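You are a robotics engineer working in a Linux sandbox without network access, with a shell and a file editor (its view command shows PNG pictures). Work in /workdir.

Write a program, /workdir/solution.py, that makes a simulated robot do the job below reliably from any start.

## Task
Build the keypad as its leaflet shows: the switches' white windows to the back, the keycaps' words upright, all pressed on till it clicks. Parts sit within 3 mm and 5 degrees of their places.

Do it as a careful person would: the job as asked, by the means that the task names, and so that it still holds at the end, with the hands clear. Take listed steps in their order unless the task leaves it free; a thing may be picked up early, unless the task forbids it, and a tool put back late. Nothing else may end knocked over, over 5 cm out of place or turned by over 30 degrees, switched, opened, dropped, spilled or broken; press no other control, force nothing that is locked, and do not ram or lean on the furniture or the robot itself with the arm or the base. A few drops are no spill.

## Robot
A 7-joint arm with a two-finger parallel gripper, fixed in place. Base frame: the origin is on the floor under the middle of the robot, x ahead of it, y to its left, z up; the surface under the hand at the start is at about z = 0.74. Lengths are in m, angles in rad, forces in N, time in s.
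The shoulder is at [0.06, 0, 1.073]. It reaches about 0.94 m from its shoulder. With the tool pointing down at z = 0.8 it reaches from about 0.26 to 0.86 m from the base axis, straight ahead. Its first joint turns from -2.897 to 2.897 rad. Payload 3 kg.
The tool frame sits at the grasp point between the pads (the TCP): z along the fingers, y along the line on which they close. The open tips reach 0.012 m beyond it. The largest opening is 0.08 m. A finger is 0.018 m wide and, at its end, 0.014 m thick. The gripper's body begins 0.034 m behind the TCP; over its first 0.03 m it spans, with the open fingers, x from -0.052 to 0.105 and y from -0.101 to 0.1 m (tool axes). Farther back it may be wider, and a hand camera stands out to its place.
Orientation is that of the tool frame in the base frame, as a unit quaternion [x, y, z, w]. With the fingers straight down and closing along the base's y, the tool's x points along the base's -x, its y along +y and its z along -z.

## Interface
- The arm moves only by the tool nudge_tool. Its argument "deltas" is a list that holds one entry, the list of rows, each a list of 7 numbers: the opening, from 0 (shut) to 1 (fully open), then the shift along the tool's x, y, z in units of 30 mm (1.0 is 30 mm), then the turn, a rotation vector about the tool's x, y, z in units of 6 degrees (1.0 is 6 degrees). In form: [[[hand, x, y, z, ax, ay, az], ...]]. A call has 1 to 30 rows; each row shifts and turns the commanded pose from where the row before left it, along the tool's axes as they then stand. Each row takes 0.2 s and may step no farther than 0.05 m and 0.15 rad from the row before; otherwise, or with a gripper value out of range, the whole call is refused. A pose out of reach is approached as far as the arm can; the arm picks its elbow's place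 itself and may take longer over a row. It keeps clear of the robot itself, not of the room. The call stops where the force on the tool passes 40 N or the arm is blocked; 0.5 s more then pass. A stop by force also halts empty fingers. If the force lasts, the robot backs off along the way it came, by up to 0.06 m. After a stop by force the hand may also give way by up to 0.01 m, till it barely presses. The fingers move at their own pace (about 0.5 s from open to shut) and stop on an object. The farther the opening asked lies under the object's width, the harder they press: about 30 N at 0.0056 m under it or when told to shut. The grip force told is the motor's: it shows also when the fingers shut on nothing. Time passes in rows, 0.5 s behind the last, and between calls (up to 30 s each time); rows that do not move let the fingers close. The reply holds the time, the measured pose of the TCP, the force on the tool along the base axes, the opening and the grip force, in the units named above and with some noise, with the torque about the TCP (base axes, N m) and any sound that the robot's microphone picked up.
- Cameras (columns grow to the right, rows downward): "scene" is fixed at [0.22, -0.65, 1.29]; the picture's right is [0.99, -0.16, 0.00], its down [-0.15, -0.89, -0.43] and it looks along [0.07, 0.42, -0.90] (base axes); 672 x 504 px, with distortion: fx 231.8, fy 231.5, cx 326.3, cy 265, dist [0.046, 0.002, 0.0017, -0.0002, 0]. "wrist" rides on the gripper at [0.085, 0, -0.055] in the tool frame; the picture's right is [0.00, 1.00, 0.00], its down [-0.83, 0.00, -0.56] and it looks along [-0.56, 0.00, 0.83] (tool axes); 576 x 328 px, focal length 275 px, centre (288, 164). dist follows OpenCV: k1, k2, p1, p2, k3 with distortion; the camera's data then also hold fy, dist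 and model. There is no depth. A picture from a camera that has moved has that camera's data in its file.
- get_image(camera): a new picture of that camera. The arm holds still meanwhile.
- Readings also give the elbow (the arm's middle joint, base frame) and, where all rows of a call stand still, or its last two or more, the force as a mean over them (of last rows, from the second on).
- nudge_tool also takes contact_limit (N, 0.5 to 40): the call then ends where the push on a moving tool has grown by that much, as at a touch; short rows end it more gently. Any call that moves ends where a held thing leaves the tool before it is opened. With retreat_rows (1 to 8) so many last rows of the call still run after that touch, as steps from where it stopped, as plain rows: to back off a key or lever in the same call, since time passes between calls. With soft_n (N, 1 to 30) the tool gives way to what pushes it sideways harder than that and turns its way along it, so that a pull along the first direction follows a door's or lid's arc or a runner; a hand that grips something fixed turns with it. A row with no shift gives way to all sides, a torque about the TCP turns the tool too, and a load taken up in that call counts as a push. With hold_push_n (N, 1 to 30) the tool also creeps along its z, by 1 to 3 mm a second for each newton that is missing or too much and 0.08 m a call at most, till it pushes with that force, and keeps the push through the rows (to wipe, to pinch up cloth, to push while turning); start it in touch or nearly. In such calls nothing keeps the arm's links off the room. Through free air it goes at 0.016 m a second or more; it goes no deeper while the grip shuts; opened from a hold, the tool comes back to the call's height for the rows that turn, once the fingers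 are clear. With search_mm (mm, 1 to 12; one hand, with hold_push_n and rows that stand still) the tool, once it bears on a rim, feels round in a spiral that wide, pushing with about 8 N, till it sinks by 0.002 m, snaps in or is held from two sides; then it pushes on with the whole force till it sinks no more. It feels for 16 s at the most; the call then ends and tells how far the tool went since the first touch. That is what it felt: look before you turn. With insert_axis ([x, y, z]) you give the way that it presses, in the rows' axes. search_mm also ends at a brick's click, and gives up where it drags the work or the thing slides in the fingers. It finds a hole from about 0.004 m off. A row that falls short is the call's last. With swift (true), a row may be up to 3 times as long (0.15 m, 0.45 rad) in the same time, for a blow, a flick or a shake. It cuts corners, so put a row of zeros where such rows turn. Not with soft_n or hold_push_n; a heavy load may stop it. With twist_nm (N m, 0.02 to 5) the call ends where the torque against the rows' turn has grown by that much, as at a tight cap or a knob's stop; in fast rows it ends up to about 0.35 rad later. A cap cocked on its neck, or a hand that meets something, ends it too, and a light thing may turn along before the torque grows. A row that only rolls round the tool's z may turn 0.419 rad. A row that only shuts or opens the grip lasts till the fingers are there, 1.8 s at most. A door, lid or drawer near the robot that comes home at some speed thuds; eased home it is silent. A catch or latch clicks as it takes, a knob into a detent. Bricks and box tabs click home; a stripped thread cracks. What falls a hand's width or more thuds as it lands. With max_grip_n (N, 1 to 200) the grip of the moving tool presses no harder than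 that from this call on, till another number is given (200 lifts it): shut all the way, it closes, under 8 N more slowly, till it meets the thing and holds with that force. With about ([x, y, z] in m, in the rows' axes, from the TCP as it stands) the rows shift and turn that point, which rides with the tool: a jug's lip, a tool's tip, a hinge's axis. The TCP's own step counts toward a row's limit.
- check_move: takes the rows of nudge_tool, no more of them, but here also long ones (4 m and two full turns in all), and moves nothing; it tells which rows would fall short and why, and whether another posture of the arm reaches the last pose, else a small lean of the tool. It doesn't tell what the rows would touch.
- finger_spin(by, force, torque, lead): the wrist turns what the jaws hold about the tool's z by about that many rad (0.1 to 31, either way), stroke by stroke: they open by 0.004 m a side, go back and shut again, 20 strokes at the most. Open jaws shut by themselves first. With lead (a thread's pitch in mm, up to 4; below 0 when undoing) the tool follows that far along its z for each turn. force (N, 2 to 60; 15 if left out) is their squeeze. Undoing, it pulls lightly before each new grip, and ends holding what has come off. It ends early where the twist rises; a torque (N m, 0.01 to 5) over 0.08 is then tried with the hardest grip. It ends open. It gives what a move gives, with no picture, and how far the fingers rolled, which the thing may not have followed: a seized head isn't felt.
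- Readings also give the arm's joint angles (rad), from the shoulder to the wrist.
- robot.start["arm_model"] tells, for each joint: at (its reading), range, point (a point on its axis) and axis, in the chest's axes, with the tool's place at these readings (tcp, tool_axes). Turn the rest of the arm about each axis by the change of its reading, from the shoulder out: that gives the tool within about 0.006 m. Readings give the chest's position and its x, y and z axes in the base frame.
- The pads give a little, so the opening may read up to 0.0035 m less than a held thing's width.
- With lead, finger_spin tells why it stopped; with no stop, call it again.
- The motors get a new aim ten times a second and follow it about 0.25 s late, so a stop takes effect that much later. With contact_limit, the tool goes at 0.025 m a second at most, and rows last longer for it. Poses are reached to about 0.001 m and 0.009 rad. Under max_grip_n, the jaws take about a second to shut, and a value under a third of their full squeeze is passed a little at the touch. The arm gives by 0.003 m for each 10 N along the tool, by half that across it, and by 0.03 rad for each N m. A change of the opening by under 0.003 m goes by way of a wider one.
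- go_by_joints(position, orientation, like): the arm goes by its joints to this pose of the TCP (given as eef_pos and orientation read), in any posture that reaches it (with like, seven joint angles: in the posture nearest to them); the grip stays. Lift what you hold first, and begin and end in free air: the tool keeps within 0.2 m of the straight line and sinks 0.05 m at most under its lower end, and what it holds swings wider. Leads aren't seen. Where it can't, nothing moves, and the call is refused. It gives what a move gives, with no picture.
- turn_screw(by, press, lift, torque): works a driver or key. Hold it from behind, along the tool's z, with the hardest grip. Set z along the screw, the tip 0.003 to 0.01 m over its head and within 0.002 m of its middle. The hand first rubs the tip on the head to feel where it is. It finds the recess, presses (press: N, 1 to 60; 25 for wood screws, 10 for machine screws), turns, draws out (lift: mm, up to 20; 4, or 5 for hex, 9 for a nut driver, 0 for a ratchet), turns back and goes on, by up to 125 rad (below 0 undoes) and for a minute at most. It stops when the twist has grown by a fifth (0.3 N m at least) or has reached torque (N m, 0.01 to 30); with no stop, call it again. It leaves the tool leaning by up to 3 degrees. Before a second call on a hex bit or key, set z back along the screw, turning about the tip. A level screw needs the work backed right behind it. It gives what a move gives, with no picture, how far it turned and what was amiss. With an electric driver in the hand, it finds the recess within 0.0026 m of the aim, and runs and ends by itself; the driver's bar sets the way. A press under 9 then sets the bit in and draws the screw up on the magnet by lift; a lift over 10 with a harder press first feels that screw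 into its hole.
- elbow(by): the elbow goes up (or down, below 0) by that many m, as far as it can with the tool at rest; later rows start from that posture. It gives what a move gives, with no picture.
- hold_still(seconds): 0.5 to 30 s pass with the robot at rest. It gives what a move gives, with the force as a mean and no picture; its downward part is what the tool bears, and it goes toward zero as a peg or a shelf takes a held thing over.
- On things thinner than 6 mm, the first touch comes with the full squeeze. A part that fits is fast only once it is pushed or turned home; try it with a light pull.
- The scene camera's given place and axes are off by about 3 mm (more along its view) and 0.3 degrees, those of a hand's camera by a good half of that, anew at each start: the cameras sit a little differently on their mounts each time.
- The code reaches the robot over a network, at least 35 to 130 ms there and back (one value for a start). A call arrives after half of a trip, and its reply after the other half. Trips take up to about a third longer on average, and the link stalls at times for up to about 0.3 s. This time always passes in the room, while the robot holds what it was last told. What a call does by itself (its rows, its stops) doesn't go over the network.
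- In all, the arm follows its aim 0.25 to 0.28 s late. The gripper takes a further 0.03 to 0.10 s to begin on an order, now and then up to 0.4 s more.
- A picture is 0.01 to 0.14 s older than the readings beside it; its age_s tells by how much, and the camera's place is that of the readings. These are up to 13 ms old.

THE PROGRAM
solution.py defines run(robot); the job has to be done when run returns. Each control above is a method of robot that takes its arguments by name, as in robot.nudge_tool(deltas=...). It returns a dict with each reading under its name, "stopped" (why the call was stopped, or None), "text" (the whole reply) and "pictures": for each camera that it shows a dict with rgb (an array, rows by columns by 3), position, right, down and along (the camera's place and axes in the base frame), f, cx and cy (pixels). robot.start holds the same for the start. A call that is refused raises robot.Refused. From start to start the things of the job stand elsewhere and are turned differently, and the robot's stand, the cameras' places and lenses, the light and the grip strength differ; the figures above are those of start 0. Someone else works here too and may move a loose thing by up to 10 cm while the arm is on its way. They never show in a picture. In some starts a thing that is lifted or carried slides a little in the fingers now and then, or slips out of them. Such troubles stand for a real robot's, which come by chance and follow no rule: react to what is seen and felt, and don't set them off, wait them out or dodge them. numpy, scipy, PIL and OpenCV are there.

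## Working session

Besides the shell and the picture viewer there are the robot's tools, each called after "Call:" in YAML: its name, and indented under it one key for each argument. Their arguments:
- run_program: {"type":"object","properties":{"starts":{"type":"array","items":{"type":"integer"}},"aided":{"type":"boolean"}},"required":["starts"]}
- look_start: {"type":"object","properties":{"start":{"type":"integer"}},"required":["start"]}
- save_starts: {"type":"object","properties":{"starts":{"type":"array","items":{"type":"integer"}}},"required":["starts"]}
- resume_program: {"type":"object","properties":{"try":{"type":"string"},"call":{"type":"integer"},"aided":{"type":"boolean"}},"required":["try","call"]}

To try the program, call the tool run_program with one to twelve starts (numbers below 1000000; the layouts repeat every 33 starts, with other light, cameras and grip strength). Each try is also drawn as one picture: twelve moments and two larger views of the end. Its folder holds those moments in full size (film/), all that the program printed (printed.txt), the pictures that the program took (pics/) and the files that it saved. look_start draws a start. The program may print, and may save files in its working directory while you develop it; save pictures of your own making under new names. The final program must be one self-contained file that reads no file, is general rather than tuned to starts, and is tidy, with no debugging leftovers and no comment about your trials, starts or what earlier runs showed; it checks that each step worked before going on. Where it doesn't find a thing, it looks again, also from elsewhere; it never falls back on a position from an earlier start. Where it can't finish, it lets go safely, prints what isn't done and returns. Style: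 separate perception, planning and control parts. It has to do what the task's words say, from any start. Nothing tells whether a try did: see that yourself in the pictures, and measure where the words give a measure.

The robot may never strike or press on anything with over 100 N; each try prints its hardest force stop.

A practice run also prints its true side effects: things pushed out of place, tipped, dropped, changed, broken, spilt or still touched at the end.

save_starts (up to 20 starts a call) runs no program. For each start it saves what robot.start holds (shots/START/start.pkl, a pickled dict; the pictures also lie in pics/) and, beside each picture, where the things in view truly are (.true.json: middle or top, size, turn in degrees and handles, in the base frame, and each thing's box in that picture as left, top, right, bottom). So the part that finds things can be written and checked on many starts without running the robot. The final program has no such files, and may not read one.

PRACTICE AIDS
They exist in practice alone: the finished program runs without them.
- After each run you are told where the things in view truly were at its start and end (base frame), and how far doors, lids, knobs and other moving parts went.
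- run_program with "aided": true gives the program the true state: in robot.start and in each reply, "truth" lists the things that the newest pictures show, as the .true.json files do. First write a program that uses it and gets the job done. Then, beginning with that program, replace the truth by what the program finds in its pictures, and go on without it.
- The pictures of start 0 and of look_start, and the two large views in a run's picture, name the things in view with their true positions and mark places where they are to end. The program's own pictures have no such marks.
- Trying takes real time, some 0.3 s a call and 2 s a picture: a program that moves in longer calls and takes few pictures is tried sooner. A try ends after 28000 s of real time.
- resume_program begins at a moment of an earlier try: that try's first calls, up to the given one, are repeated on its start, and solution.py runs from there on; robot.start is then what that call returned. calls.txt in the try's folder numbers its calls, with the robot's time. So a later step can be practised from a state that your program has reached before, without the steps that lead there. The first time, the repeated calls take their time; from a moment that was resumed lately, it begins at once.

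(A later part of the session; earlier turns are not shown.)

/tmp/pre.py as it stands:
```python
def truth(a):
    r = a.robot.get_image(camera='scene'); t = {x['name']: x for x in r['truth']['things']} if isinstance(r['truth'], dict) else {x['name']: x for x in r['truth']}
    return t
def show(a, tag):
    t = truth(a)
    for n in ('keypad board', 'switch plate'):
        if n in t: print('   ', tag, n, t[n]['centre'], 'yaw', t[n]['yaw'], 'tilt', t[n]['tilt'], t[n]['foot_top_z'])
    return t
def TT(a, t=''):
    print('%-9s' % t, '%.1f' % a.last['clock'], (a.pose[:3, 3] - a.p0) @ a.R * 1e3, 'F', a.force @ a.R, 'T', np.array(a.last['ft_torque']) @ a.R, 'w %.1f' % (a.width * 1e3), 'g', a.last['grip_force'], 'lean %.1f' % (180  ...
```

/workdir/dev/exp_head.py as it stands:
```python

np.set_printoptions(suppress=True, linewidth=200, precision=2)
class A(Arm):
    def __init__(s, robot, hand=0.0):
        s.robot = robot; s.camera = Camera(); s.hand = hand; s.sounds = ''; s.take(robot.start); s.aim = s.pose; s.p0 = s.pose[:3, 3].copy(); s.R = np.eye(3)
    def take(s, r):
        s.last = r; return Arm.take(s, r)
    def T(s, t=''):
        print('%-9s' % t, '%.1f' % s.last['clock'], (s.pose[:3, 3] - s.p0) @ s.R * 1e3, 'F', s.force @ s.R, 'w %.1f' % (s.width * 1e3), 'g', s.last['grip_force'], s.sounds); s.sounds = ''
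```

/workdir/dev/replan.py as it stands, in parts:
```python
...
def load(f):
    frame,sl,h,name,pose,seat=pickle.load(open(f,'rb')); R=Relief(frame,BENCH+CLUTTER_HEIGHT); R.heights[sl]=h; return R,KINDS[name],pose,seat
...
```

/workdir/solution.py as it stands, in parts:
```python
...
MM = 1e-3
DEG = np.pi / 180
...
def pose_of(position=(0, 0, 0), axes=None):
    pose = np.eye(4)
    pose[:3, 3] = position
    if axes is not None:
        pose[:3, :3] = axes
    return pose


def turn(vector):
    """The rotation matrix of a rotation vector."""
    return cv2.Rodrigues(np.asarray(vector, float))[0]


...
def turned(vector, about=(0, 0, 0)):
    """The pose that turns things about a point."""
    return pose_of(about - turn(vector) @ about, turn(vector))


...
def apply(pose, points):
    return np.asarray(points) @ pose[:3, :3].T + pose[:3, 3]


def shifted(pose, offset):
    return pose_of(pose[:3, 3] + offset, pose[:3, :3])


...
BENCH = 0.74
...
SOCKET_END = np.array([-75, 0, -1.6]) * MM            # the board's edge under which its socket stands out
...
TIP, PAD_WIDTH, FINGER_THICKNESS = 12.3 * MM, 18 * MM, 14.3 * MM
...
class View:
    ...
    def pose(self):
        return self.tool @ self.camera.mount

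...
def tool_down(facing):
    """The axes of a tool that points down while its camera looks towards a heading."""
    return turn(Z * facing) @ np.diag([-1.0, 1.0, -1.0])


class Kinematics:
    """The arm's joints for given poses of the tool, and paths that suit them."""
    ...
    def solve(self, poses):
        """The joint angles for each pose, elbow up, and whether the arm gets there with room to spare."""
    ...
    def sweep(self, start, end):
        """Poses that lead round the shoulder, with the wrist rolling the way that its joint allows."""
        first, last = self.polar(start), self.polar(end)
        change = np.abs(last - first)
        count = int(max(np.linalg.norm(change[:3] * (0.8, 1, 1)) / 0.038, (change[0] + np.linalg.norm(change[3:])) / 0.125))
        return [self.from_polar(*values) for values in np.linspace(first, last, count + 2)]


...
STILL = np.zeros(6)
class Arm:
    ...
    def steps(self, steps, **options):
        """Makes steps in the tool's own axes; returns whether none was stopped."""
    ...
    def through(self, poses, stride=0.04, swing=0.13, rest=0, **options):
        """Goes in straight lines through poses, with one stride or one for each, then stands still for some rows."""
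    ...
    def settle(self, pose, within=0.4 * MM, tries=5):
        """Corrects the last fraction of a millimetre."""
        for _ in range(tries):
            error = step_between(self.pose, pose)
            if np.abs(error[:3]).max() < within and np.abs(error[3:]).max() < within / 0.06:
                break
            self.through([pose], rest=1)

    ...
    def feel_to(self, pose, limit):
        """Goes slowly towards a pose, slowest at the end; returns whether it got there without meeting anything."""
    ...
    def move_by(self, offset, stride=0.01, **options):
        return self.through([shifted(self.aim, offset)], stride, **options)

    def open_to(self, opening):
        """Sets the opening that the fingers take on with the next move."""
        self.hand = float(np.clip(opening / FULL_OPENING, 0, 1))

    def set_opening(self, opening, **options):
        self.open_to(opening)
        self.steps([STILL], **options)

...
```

Call:
resume_program:
  try: "075_start78"
  call: 16
  aided: true

```text
start 78: the program ran to its end; ended at 37 s after 9 calls; force stops 0; side effects: kp board is still touched; keypad leaflet is still touched; picture: runs/076_start78/film.png
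truly, at the start (base frame, m): keypad board middle [0.774, -0.085, 0.766], turned 91.0 degrees; switch plate middle [0.763, -0.139, 0.754], turned -94.0 degrees; key switch middle [0.433, 0.031, 0.749], turned 53.0 degrees; red keycap middle [0.45, -0.182, 0.745], turned -134.0 degrees; key switch middle [0.447, -0.035, 0.749], turned -30.0 degrees; green keycap middle [0.76, -0.302, 0.745], turned 88.0 degrees; key switch middle [0.715, -0.388, 0.749], turned 62.0 degrees; yellow keycap middle [0.769, -0.36, 0.745], turned 118.0 degrees; key switch middle [0.691, 0.161, 0.749], turned -146.0 degrees; blue keycap middle [0.493, -0.188, 0.745], turned 130.0 degrees; key switch middle [0.558, -0.321, 0.755], turned 78.0 degrees; white keycap middle [0.443, -0.374, 0.745], turned -134.0 degrees; key switch middle [0.604, -0.037, 0.748], turned 90.0 degrees; purple keycap middle [0.686, -0.351, 0.749], turned -95.0 degrees; key switch middle [0.773, 0.085, 0.749], turned -60.0 degrees; orange keycap middle [0.582, -0.268, 0.745], turned -136.0 degrees
truly, at the end (base frame, m): keypad board middle [0.775, -0.086, 0.77], turned 90.0 degrees; switch plate middle [0.763, -0.139, 0.756], turned -96.0 degrees; key switch middle [0.433, 0.031, 0.749], turned 53.0 degrees; red keycap middle [0.45, -0.182, 0.745], turned -134.0 degrees; key switch middle [0.447, -0.035, 0.749], turned -30.0 degrees; green keycap middle [0.76, -0.302, 0.745], turned 88.0 degrees; key switch middle [0.715, -0.388, 0.749], turned 62.0 degrees; yellow keycap middle [0.769, -0.36, 0.745], turned 118.0 degrees; blue keycap middle [0.493, -0.188, 0.745], turned 130.0 degrees; key switch middle [0.558, -0.321, 0.755], turned 78.0 degrees; white keycap middle [0.443, -0.374, 0.745], turned -134.0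 degrees; key switch middle [0.604, -0.037, 0.748], turned 90.0 degrees; purple keycap middle [0.686, -0.351, 0.749], turned -95.0 degrees; key switch middle [0.773, 0.085, 0.749], turned -60.0 degrees; orange keycap middle [0.582, -0.268, 0.745], turned -136.0 degrees; knurled knob middle [0.717, -0.278, 0.748], turned 109.0 degrees
up        26.7 [31.3  -0.35 11.7 ] F [ 0.05  0.4  -0.17] T [ 0.04 -0.05  0.02] w 57.0 g 26.5 lean 32.3  
rock3     28.1 [31.49 -0.65 12.1 ] F [ 0.32 -0.3   0.53] T [0.03 0.1  0.  ] w 57.0 g 25.9 lean 34.6  
rock6     29.6 [30.4  -0.33 11.1 ] F [0.27 0.7  0.9 ] T [0.07 0.02 0.02] w 57.0 g 26.1 lean 38.2  
rock9     31.0 [29.99 -0.82 10.7 ] F [0.58 0.12 1.05] T [-0.01  0.12  0.02] w 57.0 g 25.8 lean 41.1  
rock12    32.4 [29.   -0.41  9.9 ] F [0.26 0.85 1.21] T [ 0.02  0.05 -0.02] w 57.0 g 26.1 lean 43.8  
rock15    33.9 [29.69 -0.62 10.5 ] F [ 0.26 -0.37  0.42] T [0.02 0.07 0.  ] w 57.0 g 26.3 lean 47.0  
rock18    35.3 [28.69 -0.6  11.4 ] F [ 0.96 -0.22  4.35] T [0.13 0.51 0.06] w 57.0 g 25.7 lean 49.4  
rock21    36.8 [27.47 -1.78 14.2 ] F [1.47 1.76 9.86] T [ 0.39  1.13 -0.05] w 57.0 g 26.1 lean 51.3  
    end keypad board [0.775, -0.086, 0.77] yaw 90.0 tilt 3 [0.754, 0.786]
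    end switch plate [0.763, -0.139, 0.756] yaw -96.0 tilt 3 [0.749, 0.762]
```

```bash
cd /workdir; ls runs/076_start78/film runs/076_start78/pics | tail -20; python - <<'E'
import cv2,glob
f=sorted(glob.glob('/workdir/runs/076_start78/film/*'))[-1]
im=cv2.imread('/workdir/runs/076_start78/film.png'); print(im.shape)
h=im.shape[0]; cv2.imwrite('/tmp/a.png',im[h//2:])
E
```

```text
runs/076_start78/film:
00_0s.png
01_6s.png
02_6s.png
03_12s.png
04_17s.png
05_23s.png
06_23s.png
07_28s.png
08_34s.png
09_37s.png
10_37s.png
11_37s.png

runs/076_start78/pics:
032_scene.json
032_scene.png
(1000, 1280, 3)
```

View /tmp/a.png

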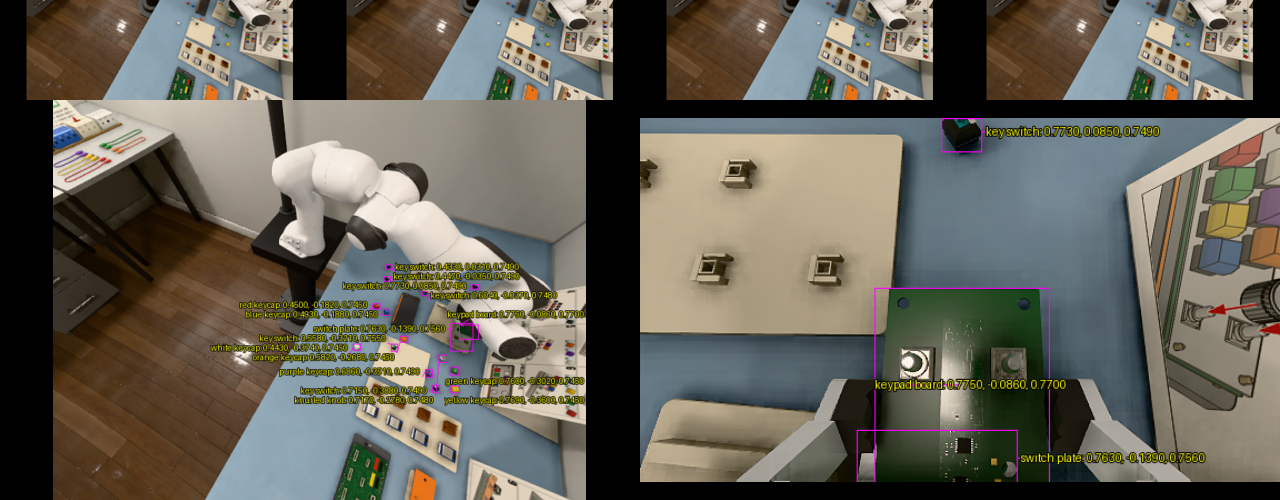

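```bash
cd /workdir; cat > /tmp/e.py <<'E'
def run(robot):
    a = A(robot, 0.72); kin = Kinematics(robot.start); a.p0 = np.array([0, 0, BENCH])
    for facing, leans in ((0, (44, 52, 60, 68)), (np.pi, (26, 34, 42))):
        for lean in leans:
            tool = pose_of((0.60, 0.19, BENCH + 0.075), turn(-Y * lean * DEG) @ tool_down(facing))
            if not kin.solve(tool)[1][0]: print('no reach', facing, lean); continue
            if lean == leans[0]: a.through(kin.sweep(a.pose, shifted(tool, 0.15 * Z)), rest=1)
            a.through([tool], rest=2)
            a.feel_to(shifted(tool, -0.075 * Z), 3)
            for _ in range(12):
                if a.force[2] > 8: break
                a.move_by(-0.7 * MM * Z, rest=2)
            r = a.take(robot.hold_still(seconds=2)); F, T = a.force, np.array(r['ft_torque']); h = BENCH - a.pose[2, 3]
            p = np.array([(h * F[0] - T[1]) / F[2], (T[0] + h * F[1]) / F[2], h])
            print('camx %.1f' % a.pose[0, 0], 'lean', lean, 'tcp h %.1f' % (-h * 1e3), 'tip corner h %.1f' % ((-h - TIP * np.cos(lean * DEG) - 9 * MM * np.sin(lean * DEG)) * 1e3), 'F', F, 'contact in tool', p @ a.pose[:3, :3] * 1e3)
            a.move_by(0.04 * Z)
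        a.move_by(0.15 * Z, 0.03)
E
cat src/*.py dev/exp_head.py /tmp/pre.py /tmp/e.py > solution.py
```

```text
(no output)
```

Call:
run_program:
  starts: [78]
  aided: true

```text
start 78: the program ran to its end; ended at 53 s after 27 calls; force stops 0; side effects: none; picture: runs/077_start78/film.png
truly, at the start (base frame, m): keypad board middle [0.774, -0.085, 0.766], turned 91.0 degrees; switch plate middle [0.763, -0.139, 0.754], turned -94.0 degrees; key switch middle [0.433, 0.031, 0.749], turned 53.0 degrees; red keycap middle [0.45, -0.182, 0.745], turned -134.0 degrees; key switch middle [0.447, -0.035, 0.749], turned -30.0 degrees; green keycap middle [0.76, -0.302, 0.745], turned 88.0 degrees; key switch middle [0.715, -0.388, 0.749], turned 62.0 degrees; yellow keycap middle [0.769, -0.36, 0.745], turned 118.0 degrees; key switch middle [0.691, 0.161, 0.749], turned -146.0 degrees; blue keycap middle [0.493, -0.188, 0.745], turned 130.0 degrees; key switch middle [0.558, -0.321, 0.755], turned 78.0 degrees; white keycap middle [0.443, -0.374, 0.745], turned -134.0 degrees; key switch middle [0.604, -0.037, 0.748], turned 90.0 degrees; purple keycap middle [0.686, -0.351, 0.749], turned -95.0 degrees; key switch middle [0.773, 0.085, 0.749], turned -60.0 degrees; orange keycap middle [0.582, -0.268, 0.745], turned -136.0 degrees
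truly, at the end (base frame, m): keypad board middle [0.774, -0.085, 0.766], turned 91.0 degrees; switch plate middle [0.763, -0.139, 0.754], turned -94.0 degrees; key switch middle [0.433, 0.031, 0.749], turned 53.0 degrees; red keycap middle [0.45, -0.182, 0.745], turned -134.0 degrees; key switch middle [0.447, -0.035, 0.749], turned -30.0 degrees; green keycap middle [0.76, -0.302, 0.745], turned 88.0 degrees; key switch middle [0.715, -0.388, 0.749], turned 62.0 degrees; yellow keycap middle [0.769, -0.36, 0.745], turned 118.0 degrees; key switch middle [0.691, 0.161, 0.749], turned -146.0 degrees; blue keycap middle [0.493, -0.188, 0.745], turned 130.0 degrees; key switch middle [0.558, -0.321, 0.755], turned 78.0 degrees; white keycap middle [0.443, -0.374, 0.745], turned -134.0 degrees; key switch middle [0.604, -0.037, 0.748], turned 90.0 degrees; purple keycap middle [0.686, -0.351, 0.749], turned -95.0 degrees; key switch middle [0.773, 0.085, 0.749], turned -60.0 degrees; orange keycap middle [0.582, -0.268, 0.745], turned -136.0 degrees
no reach 0 44
no reach 0 52
no reach 0 60
no reach 0 68
camx 0.9 lean 26 tcp h 14.9 tip corner h -0.1 F [-0.74  2.02  7.77] contact in tool [-10.99  16.75  11.24]
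camx 0.8 lean 34 tcp h 15.2 tip corner h -0.0 F [-1.46 -0.6   9.6 ] contact in tool [-9.32  8.43 12.03]
no reach 3.141592653589793 42
```

```bash
cd /workdir; python - <<'E'
s=open('/tmp/e.py').read()
s=s.replace("((0, (44, 52, 60, 68)), (np.pi, (26, 34, 42)))","((np.pi, (44, 52, 60, 68)), (0, (26, 34, 42)))").replace("pose_of((0.60, 0.19, BENCH + 0.075), turn(-Y * lean * DEG) @ tool_down(facing))","pose_of((0.52, 0.23, BENCH + 0.075), turn(Z * np.pi / 2) @ turn(-Y * lean * DEG) @ tool_down(facing))").replace("'camx %.1f' % a.pose[0, 0]","'camz %.1f' % a.pose[2, 0]")
open('/tmp/e.py','w').write(s)
E
cat src/*.py dev/exp_head.py /tmp/pre.py /tmp/e.py > solution.py; sed -n 11,71p src/40_kin.py
```

```text
class Kinematics:
    """The arm's joints for given poses of the tool, and paths that suit them."""

    MARGIN = 0.1
    STRAIGHTEST_ELBOW = 0.66
    UPRIGHT = np.array([0, 0, 1, 0, 0.5, 0, 0])     # how much each joint is to stay near zero

    def __init__(self, start):
        model = start["arm_model"]
        chest = pose_of(start["chest position"], np.array(start["chest axes"]).T)
        self.rest = np.array(model["at"])
        self.points = apply(chest, model["point"])
        self.axes = unit(np.array(model["axis"]) @ chest[:3, :3].T)
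        self.tool = chest @ pose_of(model["tcp"], np.array(model["tool_axes"]).T)
        self.shoulder = self.points[0] * (1, 1, 0)
        self.low, self.high = (np.array(model["range"]) + (self.MARGIN, -self.MARGIN)).T
        self.low[3] = self.STRAIGHTEST_ELBOW
        self.middle_roll = (self.low[6] + self.high[6]) / 2

    def forward(self, joints):
        """For rows of joint angles: the tool's poses, and a point on and the direction of each axis."""
        carried, points, axes = np.eye(4)[None], [], []
        for angles, point, axis in zip((joints - self.rest).T, self.points, self.axes):
            link = np.tile(np.eye(4), (len(joints), 1, 1))
            link[:, :3, :3] = Rotation.from_rotvec(np.outer(angles, axis)).as_matrix()
            link[:, :3, 3] = point - link[:, :3, :3] @ point
            carried = carried @ link
            points.append(carried[:, :3, :3] @ point + carried[:, :3, 3])
            axes.append(carried[:, :3, :3] @ axis)
        return carried @ self.tool, np.stack(points, 1), np.stack(axes, 1)

    def within_reach(self, poses):
        """A quick test of whether the stretched arm gets its wrist to where each pose needs it."""
        shoulder, elbow, wrist = self.points[[1, 3, 5]]
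        offset = apply(inverse(self.tool), wrist)
        local = np.einsum("nji,nj->ni", poses[:, :3, :3], shoulder - poses[:, :3, 3])
        needed = np.hypot(np.hypot(*local[:, :2].T) - np.hypot(*offset[:2]), local[:, 2] - offset[2])
        return needed < np.linalg.norm(elbow - shoulder) + np.linalg.norm(wrist - elbow)

    def solve(self, poses):
        """The joint angles for each pose, elbow up, and whether the arm gets there with room to spare."""
        poses = np.reshape(poses, (-1, 4, 4))
        joints = np.tile([0, 0.5, 0, 1.9, 0, 0.8, 0.0], (len(poses), 1))
        joints[:, 0] = heading((poses[:, :3, 3] - 0.2 * poses[:, :3, 2] - self.shoulder).T)
        change = self.forward(joints)[0][:, :3, :3].mT @ poses[:, :3, :3]
        joints[:, 6] = np.arctan2(change[:, 1, 0] - change[:, 0, 1], change[:, 0, 0] + change[:, 1, 1])
        for pull in np.r_[np.full(8, 0.01), np.zeros(6)]:
            reached, points, axes = self.forward(joints)
            error = np.c_[poses[:, :3, 3] - reached[:, :3, 3],
                          Rotation.from_matrix(poses[:, :3, :3] @ reached[:, :3, :3].mT).as_rotvec() * 0.3]
            slopes = np.concatenate([np.cross(axes, reached[:, None, :3, 3] - points), axes * 0.3], 2)
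            weights = pull * self.UPRIGHT ** 2
            step = np.linalg.solve(slopes @ slopes.mT + np.diag(weights + 1e-4),
                                   slopes @ error[..., None] - (weights * joints)[..., None])[..., 0]
            joints += step / np.maximum(1, np.abs(step).max(1, keepdims=True) / 0.5)
            joints[:, 3] = np.maximum(joints[:, 3], self.low[3] - 0.1)
        joints[:, 6] = wrapped(joints[:, 6] - self.middle_roll) + self.middle_roll
        fits = ((joints > self.low) & (joints < self.high)).all(1)
        fits &= np.abs(self.twists(poses) + self.middle_roll) < self.high[6] - self.middle_roll
        return joints, fits & (np.abs(error).max(1) < 0.5 * MM)
```

Call:
run_program:
  starts: [78]
  aided: true

```text
start 78: the program ran to its end; ended at 69 s after 36 calls; force stops 0; side effects: none; picture: runs/078_start78/film.png
truly, at the start (base frame, m): keypad board middle [0.774, -0.085, 0.766], turned 91.0 degrees; switch plate middle [0.763, -0.139, 0.754], turned -94.0 degrees; key switch middle [0.433, 0.031, 0.749], turned 53.0 degrees; red keycap middle [0.45, -0.182, 0.745], turned -134.0 degrees; key switch middle [0.447, -0.035, 0.749], turned -30.0 degrees; green keycap middle [0.76, -0.302, 0.745], turned 88.0 degrees; key switch middle [0.715, -0.388, 0.749], turned 62.0 degrees; yellow keycap middle [0.769, -0.36, 0.745], turned 118.0 degrees; key switch middle [0.691, 0.161, 0.749], turned -146.0 degrees; blue keycap middle [0.493, -0.188, 0.745], turned 130.0 degrees; key switch middle [0.558, -0.321, 0.755], turned 78.0 degrees; white keycap middle [0.443, -0.374, 0.745], turned -134.0 degrees; key switch middle [0.604, -0.037, 0.748], turned 90.0 degrees; purple keycap middle [0.686, -0.351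, 0.749], turned -95.0 degrees; key switch middle [0.773, 0.085, 0.749], turned -60.0 degrees; orange keycap middle [0.582, -0.268, 0.745], turned -136.0 degrees
truly, at the end (base frame, m): keypad board middle [0.774, -0.085, 0.766], turned 91.0 degrees; switch plate middle [0.763, -0.139, 0.754], turned -94.0 degrees; key switch middle [0.433, 0.031, 0.749], turned 53.0 degrees; red keycap middle [0.45, -0.182, 0.745], turned -134.0 degrees; key switch middle [0.447, -0.035, 0.749], turned -30.0 degrees; green keycap middle [0.76, -0.302, 0.745], turned 88.0 degrees; key switch middle [0.715, -0.388, 0.749], turned 62.0 degrees; yellow keycap middle [0.769, -0.36, 0.745], turned 118.0 degrees; key switch middle [0.691, 0.161, 0.749], turned -146.0 degrees; blue keycap middle [0.493, -0.188, 0.745], turned 130.0 degrees; key switch middle [0.558, -0.321, 0.755], turned 78.0 degrees; white keycap middle [0.443, -0.374, 0.745], turned -134.0 degrees; key switch middle [0.604, -0.037, 0.748], turned 90.0 degrees; purple keycap middle [0.686, -0.351, 0.749], turned -95.0 degrees; key switch middle [0.773, 0.085, 0.749], turned -60.0 degrees; orange keycap middle [0.582, -0.268, 0.745], turned -136.0 degrees
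no reach 3.141592653589793 44
no reach 3.141592653589793 52
no reach 3.141592653589793 60
no reach 3.141592653589793 68
camz -0.4 lean 26 tcp h 15.0 tip corner h -0.0 F [-1.7  -0.18  8.25] contact in tool [ 7.38 13.89 13.08]
camz -0.6 lean 34 tcp h 15.2 tip corner h -0.0 F [-3.23  1.72  8.94] contact in tool [ 8.21 -9.96 12.81]
camz -0.7 lean 42 tcp h 25.0 tip corner h 9.8 F [-1.98  3.79  9.08] contact in tool [ 92.67  -0.56 -46.76]
```

```bash
cd /workdir; python - <<'E'
s=open('/tmp/e.py').read()
s=s.replace("((np.pi, (44, 52, 60, 68)), (0, (26, 34, 42)))","((np.pi, (44, 52, 60, 68)),)").replace("(0.52, 0.23, BENCH + 0.075), turn(Z * np.pi / 2)","(0.50, 0.09, BENCH + 0.075), turn(-Z * np.pi / 2)")
open('/tmp/e.py','w').write(s)
E
cat src/*.py dev/exp_head.py /tmp/pre.py /tmp/e.py > solution.py
```

```text
(no output)
```

Call:
run_program:
  starts: [78]
  aided: true

```text
start 78: the program ran to its end; ended at 82 s after 43 calls; force stops 0; side effects: none; picture: runs/079_start78/film.png
truly, at the start (base frame, m): keypad board middle [0.774, -0.085, 0.766], turned 91.0 degrees; switch plate middle [0.763, -0.139, 0.754], turned -94.0 degrees; key switch middle [0.433, 0.031, 0.749], turned 53.0 degrees; red keycap middle [0.45, -0.182, 0.745], turned -134.0 degrees; key switch middle [0.447, -0.035, 0.749], turned -30.0 degrees; green keycap middle [0.76, -0.302, 0.745], turned 88.0 degrees; key switch middle [0.715, -0.388, 0.749], turned 62.0 degrees; yellow keycap middle [0.769, -0.36, 0.745], turned 118.0 degrees; key switch middle [0.691, 0.161, 0.749], turned -146.0 degrees; blue keycap middle [0.493, -0.188, 0.745], turned 130.0 degrees; key switch middle [0.558, -0.321, 0.755], turned 78.0 degrees; white keycap middle [0.443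, -0.374, 0.745], turned -134.0 degrees; key switch middle [0.604, -0.037, 0.748], turned 90.0 degrees; purple keycap middle [0.686, -0.351, 0.749], turned -95.0 degrees; key switch middle [0.773, 0.085, 0.749], turned -60.0 degrees; orange keycap middle [0.582, -0.268, 0.745], turned -136.0 degrees
truly, at the end (base frame, m): keypad board middle [0.774, -0.085, 0.766], turned 91.0 degrees; switch plate middle [0.763, -0.139, 0.754], turned -94.0 degrees; key switch middle [0.433, 0.031, 0.749], turned 53.0 degrees; red keycap middle [0.45, -0.182, 0.745], turned -134.0 degrees; key switch middle [0.447, -0.035, 0.749], turned -30.0 degrees; green keycap middle [0.76, -0.302, 0.745], turned 88.0 degrees; key switch middle [0.715, -0.388, 0.749], turned 62.0 degrees; yellow keycap middle [0.769, -0.36, 0.745], turned 118.0 degrees; key switch middle [0.691, 0.161, 0.749], turned -146.0 degrees; blue keycap middle [0.493, -0.188, 0.745], turned 130.0 degrees; key switch middle [0.558, -0.321, 0.755], turned 78.0 degrees; white keycap middle [0.443, -0.374, 0.745], turned -134.0 degrees; key switch middle [0.604, -0.037, 0.748], turned 90.0 degrees; purple keycap middle [0.686, -0.351, 0.749], turned -95.0 degrees; key switch middle [0.773, 0.085, 0.749], turned -60.0 degrees; orange keycap middle [0.582, -0.268, 0.745], turned -136.0 degrees
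camz 0.7 lean 44 tcp h 15.9 tip corner h 0.8 F [0.42 0.72 8.35] contact in tool [ -6.11 -35.01  16.68]
camz 0.8 lean 52 tcp h 15.2 tip corner h 0.5 F [-0.91  1.62  8.37] contact in tool [ -8.99 -38.54  13.78]
camz 0.9 lean 60 tcp h 21.6 tip corner h 7.7 F [-3.6  -2.39 10.1 ] contact in tool [-52.65 -10.32 -45.87]
camz 0.9 lean 68 tcp h 30.5 tip corner h 17.5 F [-2.83 -1.28 10.58] contact in tool [-52.5    7.06 -46.59]
```

```bash
cd /workdir; cat > /tmp/e.py <<'E'
SIDE, G = 1, 0
def run(robot):
    a = A(robot, 1.0); kin = Kinematics(robot.start)
    t = show(a, 'start'); b = t['keypad board']
    B = pose_of(np.array(b['centre']) - 7.1 * MM * Z, turn(Z * b['yaw'] * DEG))
    grips = [pose_of((36 * MM, 0, TIP - 4 * MM), tool_down(f)) for f in (0, np.pi)]
    grip = [g for g in grips if g[0, 0] * SIDE > 0][0]; tool = B @ grip
    a.open_to(0.066)
    a.through(kin.sweep(a.pose, shifted(tool, 0.12 * Z)), rest=1); a.through([shifted(tool, 0.02 * Z)], rest=2)
    a.through([tool], 2 * MM, rest=2); a.settle(tool)
    a.set_opening(0, max_grip_n=200); TT(a, 'shut')
    a.move_by(0.06 * Z, 6 * MM); show(a, 'lifted')
    B = pose_of((0.50, 0.13, BENCH + 6.5 * MM), turn(-Z * np.pi / 2)); a.R = B[:3, :3]; a.p0 = B[:3, 3]; tool = B @ grip
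    a.through(kin.sweep(a.pose, shifted(tool, 0.07 * Z)), rest=1); show(a, 'over')
    a.through([tool], 3 * MM, rest=2); TT(a, 'down'); show(a, 'down')
E
cat src/*.py dev/exp_head.py /tmp/pre.py /tmp/e.py > solution.py
```

```text
(no output)
```

Call:
run_program:
  starts: [78]
  aided: true

```text
start 78: the program ran to its end; ended at 33 s after 16 calls; force stops 0; side effects: kp board is still touched; picture: runs/080_start78/film.png
truly, at the start (base frame, m): keypad board middle [0.774, -0.085, 0.766], turned 91.0 degrees; switch plate middle [0.763, -0.139, 0.754], turned -94.0 degrees; key switch middle [0.433, 0.031, 0.749], turned 53.0 degrees; red keycap middle [0.45, -0.182, 0.745], turned -134.0 degrees; key switch middle [0.447, -0.035, 0.749], turned -30.0 degrees; green keycap middle [0.76, -0.302, 0.745], turned 88.0 degrees; key switch middle [0.715, -0.388, 0.749], turned 62.0 degrees; yellow keycap middle [0.769, -0.36, 0.745], turned 118.0 degrees; key switch middle [0.691, 0.161, 0.749], turned -146.0 degrees; blue keycap middle [0.493, -0.188, 0.745], turned 130.0 degrees; key switch middle [0.558, -0.321, 0.755], turned 78.0 degrees; white keycap middle [0.443, -0.374, 0.745], turned -134.0 degrees; key switch middle [0.604, -0.037, 0.748], turned 90.0 degrees; purple keycap middle [0.686, -0.351, 0.749], turned -95.0 degrees; key switch middle [0.773, 0.085, 0.749], turned -60.0 degrees; orange keycap middle [0.582, -0.268, 0.745], turned -136.0 degrees
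truly, at the end (base frame, m): keypad board middle [0.5, 0.129, 0.754], turned -90.0 degrees; switch plate middle [0.512, 0.183, 0.743], turned 85.0 degrees; key switch middle [0.433, 0.031, 0.749], turned 53.0 degrees; red keycap middle [0.45, -0.182, 0.745], turned -134.0 degrees; key switch middle [0.447, -0.035, 0.749], turned -30.0 degrees; green keycap middle [0.76, -0.302, 0.745], turned 88.0 degrees; key switch middle [0.715, -0.388, 0.749], turned 62.0 degrees; yellow keycap middle [0.769, -0.36, 0.745], turned 118.0 degrees; key switch middle [0.691, 0.161, 0.749], turned -146.0 degrees; blue keycap middle [0.493, -0.188, 0.745], turned 130.0 degrees; key switch middle [0.558, -0.321, 0.755], turned 78.0 degrees; white keycap middle [0.443, -0.374, 0.745], turned -134.0 degrees; key switch middle [0.604, -0.037, 0.748], turned 90.0 degrees; purple keycap middle [0.686, -0.351, 0.749], turned -95.0 degrees; key switch middle [0.773, 0.085, 0.749], turned -60.0 degrees; orange keycap middle [0.582, -0.268, 0.745], turned -136.0 degrees
    start keypad board [0.774, -0.085, 0.766] yaw 91.0 tilt 1 [0.753, 0.78]
    start switch plate [0.763, -0.139, 0.754] yaw -94.0 tilt 0 [0.752, 0.757]
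shut      17.4 [ 422.1  154.9 -230. ] F [0.04 0.14 0.06] T [-0.03  0.    0.02] w 57.3 g 25.9 lean 0.3  
    lifted keypad board [0.775, -0.084, 0.827] yaw 91.0 tilt 1 [0.814, 0.841]
    lifted switch plate [0.764, -0.138, 0.815] yaw -94.0 tilt 1 [0.812, 0.819]
    over keypad board [0.5, 0.129, 0.824] yaw -90.0 tilt 2 [0.809, 0.838]
    over switch plate [0.512, 0.183, 0.811] yaw 85.0 tilt 1 [0.807, 0.816]
down      32.5 [36.1  0.2  8.6] F [-0.01 -0.14  2.32] T [-0.1   0.03  0.03] w 57.3 g 25.6 lean 0.1  
    down keypad board [0.5, 0.129, 0.754] yaw -90.0 tilt 1 [0.742, 0.767]
    down switch plate [0.512, 0.183, 0.743] yaw 85.0 tilt 1 [0.74, 0.746]
```

```bash
cd /workdir; cat > /tmp/e.py <<'E'
def run(robot):
    a = A(robot, 0.0); B = pose_of((0.50, 0.13, BENCH + 6.5 * MM), turn(-Z * np.pi / 2)); a.R = B[:3, :3]; a.p0 = B[:3, 3]
    a.move_by(4 * MM * Z, rest=2); TT(a, 'up')
    hinge = apply(B, (36 * MM, 0, 3 * MM)); rock = lambda P, ang, c: turned(-B[:3, 1] * ang * DEG, c) @ P
    P = a.aim
    a.through([rock(P, k, hinge) for k in (10, 20, 30, 40, 47)], 3 * MM, 0.06, rest=3); TT(a, 'rock')
    for k in np.arange(49, 62, 1.5):
        a.through([rock(P, k, hinge)], 3 * MM, 0.06, rest=3); TT(a, 'rock%d' % k)
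        if a.force[2] > 4 or a.last['stopped']: break
    show(a, 'touch')
    P = a.aim; pivot = apply(B, SOCKET_END)
    for k in np.arange(1.5, 22, 1.5):
        a.through([rock(P, k, pivot)], 3 * MM, 0.06, rest=3); TT(a, 'lever%d' % k)
        if k % 3 == 0: show(a, 'lever')
        if a.force[2] > 30 or a.last['stopped']: break
    a.move_by(30 * MM * Z, 3 * MM); a.take(robot.hold_still(seconds=5)); TT(a, 'up'); show(a, 'up')
E
cat src/*.py dev/exp_head.py /tmp/pre.py /tmp/e.py > solution.py
```

```text
(no output)
```

Call:
resume_program:
  try: "080_start78"
  call: 15
  aided: true

```text
start 78: the program ran to its end; ended at 66 s after 25 calls; force stops 0; side effects: none; picture: runs/081_start78/film.png
truly, at the start (base frame, m): keypad board middle [0.774, -0.085, 0.766], turned 91.0 degrees; switch plate middle [0.763, -0.139, 0.754], turned -94.0 degrees; key switch middle [0.433, 0.031, 0.749], turned 53.0 degrees; red keycap middle [0.45, -0.182, 0.745], turned -134.0 degrees; key switch middle [0.447, -0.035, 0.749], turned -30.0 degrees; green keycap middle [0.76, -0.302, 0.745], turned 88.0 degrees; key switch middle [0.715, -0.388, 0.749], turned 62.0 degrees; yellow keycap middle [0.769, -0.36, 0.745], turned 118.0 degrees; key switch middle [0.691, 0.161, 0.749], turned -146.0 degrees; blue keycap middle [0.493, -0.188, 0.745], turned 130.0 degrees; key switch middle [0.558, -0.321, 0.755], turned 78.0 degrees; white keycap middle [0.443, -0.374, 0.745], turned -134.0 degrees; key switch middle [0.604, -0.037, 0.748], turned 90.0 degrees; purple keycap middle [0.686, -0.351, 0.749], turned -95.0 degrees; key switch middle [0.773, 0.085, 0.749], turned -60.0 degrees; orange keycap middle [0.582, -0.268, 0.745], turned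 -136.0 degrees
truly, at the end (base frame, m): keypad board middle [0.491, 0.132, 0.755], turned -98.0 degrees; switch plate middle [0.51, 0.184, 0.742], turned 77.0 degrees; key switch middle [0.433, 0.031, 0.749], turned 53.0 degrees; red keycap middle [0.45, -0.182, 0.745], turned -134.0 degrees; key switch middle [0.447, -0.035, 0.749], turned -30.0 degrees; green keycap middle [0.76, -0.302, 0.745], turned 88.0 degrees; key switch middle [0.715, -0.388, 0.749], turned 62.0 degrees; yellow keycap middle [0.769, -0.36, 0.745], turned 118.0 degrees; key switch middle [0.691, 0.161, 0.749], turned -146.0 degrees; blue keycap middle [0.493, -0.188, 0.745], turned 130.0 degrees; key switch middle [0.558, -0.321, 0.755], turned 78.0 degrees; white keycap middle [0.443, -0.374, 0.745], turned -134.0 degrees; key switch middle [0.604, -0.037, 0.748], turned 90.0 degrees; purple keycap middle [0.686, -0.351, 0.749], turned -95.0 degrees; key switch middle [0.773, 0.085, 0.749], turned -60.0 degrees; orange keycap middle [0.582, -0.268, 0.745], turned -136.0 degrees
[0.741, 0.767]
    touch switch plate [0.513, 0.183, 0.743] yaw 84.0 tilt 1 [0.74, 0.746]
lever1    40.5 [28.6  0.1 11.3] F [-0.04 -0.12  1.43] T [ 0.01  0.3  -0.01] w 57.3 g 26.1 lean 49.8  
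lever3    41.9 [27.1  0.2 14.8] F [ 0.03 -0.23  2.59] T [-0.02  0.46  0.08] w 57.3 g 25.7 lean 51.2  
    lever keypad board [0.5, 0.13, 0.758] yaw -90.0 tilt 2 [0.743, 0.773]
    lever switch plate [0.513, 0.184, 0.745] yaw 85.0 tilt 2 [0.74, 0.75]
lever4    43.6 [26.9  0.1 17.5] F [-0.06 -0.28  3.99] T [-0.02  0.67  0.06] w 57.3 g 26.3 lean 52.4  
lever6    45.0 [26.6  0.7 20.3] F [ 0.11 -0.49  4.83] T [-0.02  0.87  0.07] w 57.3 g 26.0 lean 53.4  
    lever keypad board [0.5, 0.131, 0.763] yaw -90.0 tilt 4 [0.745, 0.78]
    lever switch plate [0.513, 0.184, 0.748] yaw 85.0 tilt 4 [0.74, 0.755]
lever7    46.6 [25.9  0.7 23.6] F [ 1.54 -0.29  6.62] T [-0.04  1.03  0.09] w 57.3 g 25.5 lean 54.8  
lever9    48.1 [25.5  0.4 26.7] F [0.23 0.39 7.31] T [ 0.    1.17 -0.04] w 57.3 g 25.8 lean 56.1  
    lever keypad board [0.5, 0.132, 0.768] yaw -90.0 tilt 7 [0.747, 0.789]
    lever switch plate [0.513, 0.184, 0.751] yaw 85.0 tilt 6 [0.74, 0.762]
lever10   49.6 [24.8  0.7 29.6] F [ 1.64 -0.9   8.73] T [-0.05  1.34  0.15] w 57.3 g 25.9 lean 57.3  
lever12   51.1 [23.9  0.8 33.1] F [ 2.06 -0.72  9.78] T [-0.04  1.47  0.08] w 57.3 g 25.1 lean 58.6  
    lever keypad board [0.501, 0.133, 0.773] yaw -90.0 tilt 9 [0.749, 0.797]
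    lever switch plate [0.513, 0.185, 0.754] yaw 85.0 tilt 9 [0.74, 0.768]
lever13   52.6 [22.9  1.1 35.6] F [ 3.53 -1.01 11.84] T [-0.09  1.74  0.1 ] w 57.3 g 26.1 lean 59.7  
lever15   54.1 [22.1  1.1 38.6] F [ 4.18 -1.17 12.32] T [-0.09  1.78  0.27] w 57.3 g 25.8 lean 60.9  
    lever keypad board [0.501, 0.134, 0.778] yaw -90.0 tilt 11 [0.751, 0.804]
    lever switch plate [0.513, 0.186, 0.756] yaw 85.0 tilt 11 [0.74, 0.773]
lever16   55.7 [20.8  1.6 40.6] F [ 3.42 -0.92 12.75] T [-0.12  1.8   0.2 ] w 57.0 g 26.6 lean 62.5  
lever18   57.1 [20.4 -1.1 38.3] F [ 1.97 -0.4   7.65] T [-0.01  0.02 -0.02] w 0.0 g 20.8 lean 66.5  stopped in row 4: the held thing left th
    lever keypad board [0.491, 0.132, 0.755] yaw -98.0 tilt 1 [0.741, 0.769]
    lever switch plate [0.51, 0.184, 0.742] yaw 77.0 tilt 0 [0.74, 0.745]
up        65.5 [21.1 -0.3 67.6] F [-0.03 -0.05  0.1 ] T [ 0.02 -0.01  0.03] w 0.0 g 20.8 lean 66.5  
    up keypad board [0.491, 0.132, 0.755] yaw -98.0 tilt 1 [0.741, 0.769]
    up switch plate [0.51, 0.184, 0.742] yaw 77.0 tilt 0 [0.74, 0.745]
```

```bash
cd /workdir; cat > /tmp/e.py <<'E'
def run(robot):
    a = A(robot, 0.72); B = pose_of((0.50, 0.13, BENCH + 6.5 * MM), turn(-Z * np.pi / 2)); a.R = B[:3, :3]; a.p0 = B[:3, 3]
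    a.set_opening(0.064); a.move_by(20 * MM * Z, rest=1)
    a.open_to(0.08)
    tool = pose_of(apply(B, (-20 * MM, 5 * MM, 0)) * (1, 1, 0) + (BENCH + TIP + 1.2 * MM) * Z, a.pose[:3, :3])
    a.through([shifted(tool, 20 * MM * Z)], rest=2); a.through([tool], 2 * MM, rest=2); a.settle(tool); TT(a, 'at')
    a.set_opening(0, max_grip_n=200); TT(a, 'shut'); show(a, 'shut')
    for k in range(8):
        a.take(robot.hold_still(seconds=15)); TT(a, 'wait')
    show(a, 'end')
E
cat src/*.py dev/exp_head.py /tmp/pre.py /tmp/e.py > solution.py
```

```text
(no output)
```

Call:
resume_program:
  try: "080_start78"
  call: 15
  aided: true

```text
start 78: the program ran to its end; ended at 172 s after 17 calls; force stops 0; side effects: kp board is still touched; kp plate is still touched; picture: runs/082_start78/film.png
truly, at the start (base frame, m): keypad board middle [0.774, -0.085, 0.766], turned 91.0 degrees; switch plate middle [0.763, -0.139, 0.754], turned -94.0 degrees; key switch middle [0.433, 0.031, 0.749], turned 53.0 degrees; red keycap middle [0.45, -0.182, 0.745], turned -134.0 degrees; key switch middle [0.447, -0.035, 0.749], turned -30.0 degrees; green keycap middle [0.76, -0.302, 0.745], turned 88.0 degrees; key switch middle [0.715, -0.388, 0.749], turned 62.0 degrees; yellow keycap middle [0.769, -0.36, 0.745], turned 118.0 degrees; key switch middle [0.691, 0.161, 0.749], turned -146.0 degrees; blue keycap middle [0.493, -0.188, 0.745], turned 130.0 degrees; key switch middle [0.558, -0.321, 0.755], turned 78.0 degrees; white keycap middle [0.443, -0.374, 0.745], turned -134.0 degrees; key switch middle [0.604, -0.037, 0.748], turned 90.0 degrees; purple keycap middle [0.686, -0.351, 0.749], turned -95.0 degrees; key switch middle [0.773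, 0.085, 0.749], turned -60.0 degrees; orange keycap middle [0.582, -0.268, 0.745], turned -136.0 degrees
truly, at the end (base frame, m): keypad board middle [0.507, 0.133, 0.755], turned -83.0 degrees; switch plate middle [0.51, 0.186, 0.742], turned 82.0 degrees; key switch middle [0.433, 0.031, 0.749], turned 53.0 degrees; red keycap middle [0.45, -0.182, 0.745], turned -134.0 degrees; key switch middle [0.447, -0.035, 0.749], turned -30.0 degrees; green keycap middle [0.76, -0.302, 0.745], turned 88.0 degrees; key switch middle [0.715, -0.388, 0.749], turned 62.0 degrees; yellow keycap middle [0.769, -0.36, 0.745], turned 118.0 degrees; key switch middle [0.691, 0.161, 0.749], turned -146.0 degrees; blue keycap middle [0.493, -0.188, 0.745], turned 130.0 degrees; key switch middle [0.558, -0.321, 0.755], turned 78.0 degrees; white keycap middle [0.443, -0.374, 0.745], turned -134.0 degrees; key switch middle [0.604, -0.037, 0.748], turned 90.0 degrees; purple keycap middle [0.686, -0.351, 0.749], turned -95.0 degrees; key switch middle [0.773, 0.085, 0.749], turned -60.0 degrees; orange keycap middle [0.582, -0.268, 0.745], turned -136.0 degrees
at        41.1 [-19.9   4.9   7.1] F [ 0.4 -0.1  0. ] T [-0.01 -0.01  0.  ] w 79.8 g 0.0 lean 0.2  
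shut      46.8 [-19.8   5.    7. ] F [ 0.08  0.14 -0.16] T [ 0.02 -0.    0.04] w 65.4 g 25.8 lean 0.4  
    shut keypad board [0.501, 0.13, 0.755] yaw -89.0 tilt 1 [0.741, 0.769]
    shut switch plate [0.512, 0.184, 0.743] yaw 84.0 tilt 0 [0.74, 0.745]
wait      62.6 [-19.8   4.9   7. ] F [0.11 0.36 0.12] T [-0.04 -0.01  0.02] w 61.3 g 26.1 lean 0.2  
wait      78.2 [-19.8   4.9   7. ] F [0.13 0.05 0.29] T [ 0.02  0.02 -0.02] w 60.0 g 26.1 lean 0.2  
wait      93.8 [-19.8   4.9   7. ] F [ 0.09 -0.1   0.2 ] T [-0.01 -0.02 -0.01] w 60.0 g 26.3 lean 0.2  
wait      109.4 [-19.8   4.9   7. ] F [-0.03  0.    0.17] T [ 0.04 -0.    0.03] w 60.0 g 25.9 lean 0.2  
wait      125.0 [-19.8   4.9   7. ] F [ 0.03 -0.09  0.16] T [ 0.04  0.01 -0.03] w 60.0 g 26.0 lean 0.2  
wait      140.7 [-19.8   4.9   7. ] F [-0.03 -0.03  0.13] T [ 0.02 -0.    0.  ] w 60.0 g 26.4 lean 0.2  
wait      156.3 [-19.8   4.9   7. ] F [ 0.04 -0.15  0.17] T [ 0.01 -0.01 -0.03] w 60.0 g 25.6 lean 0.2  
wait      171.9 [-19.8   4.9   7. ] F [ 0.02 -0.14  0.1 ] T [0. 0. 0.] w 60.0 g 26.2 lean 0.2  
    end keypad board [0.507, 0.133, 0.755] yaw -83.0 tilt 2 [0.741, 0.769]
    end switch plate [0.51, 0.186, 0.742] yaw 82.0 tilt 0 [0.74, 0.745]
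```

```bash
cd /workdir; cat >> /tmp/pre.py <<'E'
def rel(a, tag=''):
    t = truth(a); b, p = t['keypad board'], t['switch plate']
    s = (np.array(b['centre']) + turn(Z * b['yaw'] * DEG) @ (-0.071, 0, 0) - p['centre']) @ turn(Z * p['yaw'] * DEG)
    print('    ', tag, 'socket in plate', s[:2] * 1e3, 'rel yaw', p['yaw'] - b['yaw'], 'tilts', b['tilt'], p['tilt'], b['foot_top_z'], p['foot_top_z'])
    return t
E
cat > /tmp/e.py <<'E'
def run(robot):
    a = A(robot, 0.72); B = pose_of((0.50, 0.13, BENCH + 6.5 * MM), turn(-Z * np.pi / 2)); a.R = B[:3, :3]; a.p0 = B[:3, 3]; kin = Kinematics(dict(robot.start, arm_model=_MODEL))
    a.set_opening(0.064); a.move_by(40 * MM * Z, rest=1); rel(a)
    a.open_to(0.012)
    tools = np.array([B @ pose_of((-76 * MM, 0, TIP - 1 * MM), turn(-Y * 3 * DEG) @ tool_down(f)) for f in (np.pi / 2, -np.pi / 2)])
    tool = tools[kin.solve(tools)[1].argmax()]
    a.through(kin.sweep(a.pose, shifted(tool, 30 * MM * Z)), rest=1); a.through([shifted(tool, 3 * MM * Z)], 4 * MM, rest=2); TT(a, 'at')
    a.steps([STILL] * 15, hold_push_n=30); TT(a, 'push'); rel(a)
    a.open_to(0.06)
    for k in range(10):
        a.steps([STILL] * 10, hold_push_n=30, max_grip_n=8 + 2 * k); TT(a, 'open %d' % (8 + 2 * k))
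        if k % 2: rel(a)
        if a.width > 0.05: break
    rel(a)
E
python - <<'E'
import pickle,numpy as np
plain = lambda v: {k: plain(x) for k, x in v.items()} if isinstance(v, dict) else np.asarray(v).tolist() if isinstance(v, (np.ndarray, list, tuple)) else v
open('/tmp/pre.py','a').write('_MODEL = %r\n' % plain(pickle.load(open('/workdir/shots/12/start.pkl','rb'))['arm_model']))
E
cat src/*.py dev/exp_head.py /tmp/pre.py /tmp/e.py > solution.py
```

```text
(no output)
```

Call:
resume_program:
  try: "080_start78"
  call: 15
  aided: true

```text
start 78: the program ran to its end; ended at 49 s after 11 calls; force stops 2, the hardest at 42 N; side effects: kp plate is still touched; picture: runs/083_start78/film.png
truly, at the start (base frame, m): keypad board middle [0.774, -0.085, 0.766], turned 91.0 degrees; switch plate middle [0.763, -0.139, 0.754], turned -94.0 degrees; key switch middle [0.433, 0.031, 0.749], turned 53.0 degrees; red keycap middle [0.45, -0.182, 0.745], turned -134.0 degrees; key switch middle [0.447, -0.035, 0.749], turned -30.0 degrees; green keycap middle [0.76, -0.302, 0.745], turned 88.0 degrees; key switch middle [0.715, -0.388, 0.749], turned 62.0 degrees; yellow keycap middle [0.769, -0.36, 0.745], turned 118.0 degrees; key switch middle [0.691, 0.161, 0.749], turned -146.0 degrees; blue keycap middle [0.493, -0.188, 0.745], turned 130.0 degrees; key switch middle [0.558, -0.321, 0.755], turned 78.0 degrees; white keycap middle [0.443, -0.374, 0.745], turned -134.0 degrees; key switch middle [0.604, -0.037, 0.748], turned 90.0 degrees; purple keycap middle [0.686, -0.351, 0.749], turned -95.0 degrees; key switch middle [0.773, 0.085, 0.749], turned -60.0 degrees; orange keycap middle [0.582, -0.268, 0.745], turned -136.0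 degrees
truly, at the end (base frame, m): keypad board middle [0.505, 0.145, 0.754], turned -90.0 degrees; switch plate middle [0.518, 0.199, 0.742], turned 85.0 degrees; key switch middle [0.433, 0.031, 0.749], turned 53.0 degrees; red keycap middle [0.45, -0.182, 0.745], turned -134.0 degrees; key switch middle [0.447, -0.035, 0.749], turned -30.0 degrees; green keycap middle [0.76, -0.302, 0.745], turned 88.0 degrees; key switch middle [0.715, -0.388, 0.749], turned 62.0 degrees; yellow keycap middle [0.769, -0.36, 0.745], turned 118.0 degrees; key switch middle [0.691, 0.161, 0.749], turned -146.0 degrees; blue keycap middle [0.493, -0.188, 0.745], turned 130.0 degrees; key switch middle [0.558, -0.321, 0.755], turned 78.0 degrees; white keycap middle [0.443, -0.374, 0.745], turned -134.0 degrees; key switch middle [0.604, -0.037, 0.748], turned 90.0 degrees; purple keycap middle [0.686, -0.351, 0.749], turned -95.0 degrees; key switch middle [0.773, 0.085, 0.749], turned -60.0 degrees; orange keycap middle [0.582, -0.268, 0.745], turned -136.0 degrees
      socket in plate [15.55 14.71] rel yaw 174.0 tilts 1 0 [0.741, 0.769] [0.74, 0.745]
at        42.6 [-74.7   0.6  15.7] F [-0.22 -0.27  0.05] T [-0.   -0.02 -0.01] w 11.6 g 0.1 lean 3.1  
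push      46.3 [-74.6   0.9  11.3] F [ 2.89 -9.49 27.37] T [-0.15  0.26  0.01] w 11.4 g 0.0 lean 2.7  
      socket in plate [15.65 13.71] rel yaw 174.0 tilts 1 0 [0.741, 0.769] [0.74, 0.745]
open 8    47.3 [-74.3   1.6  12.4] F [0.  1.  0.4] T [-0.   -0.02  0.01] w 36.9 g 0.0 lean 2.4  stopped in row 1: the force on the tool 
open 10   48.6 [-74.9   3.8  11.8] F [ 4.39 -4.52 22.24] T [-0.02  0.14 -0.01] w 62.8 g 0.1 lean 1.5  stopped in row 3: the force on the tool 
      socket in plate [15.8  14.43] rel yaw 175.0 tilts 1 0 [0.741, 0.767] [0.74, 0.745]
      socket in plate [15.8  14.43] rel yaw 175.0 tilts 1 0 [0.741, 0.767] [0.74, 0.745]
```

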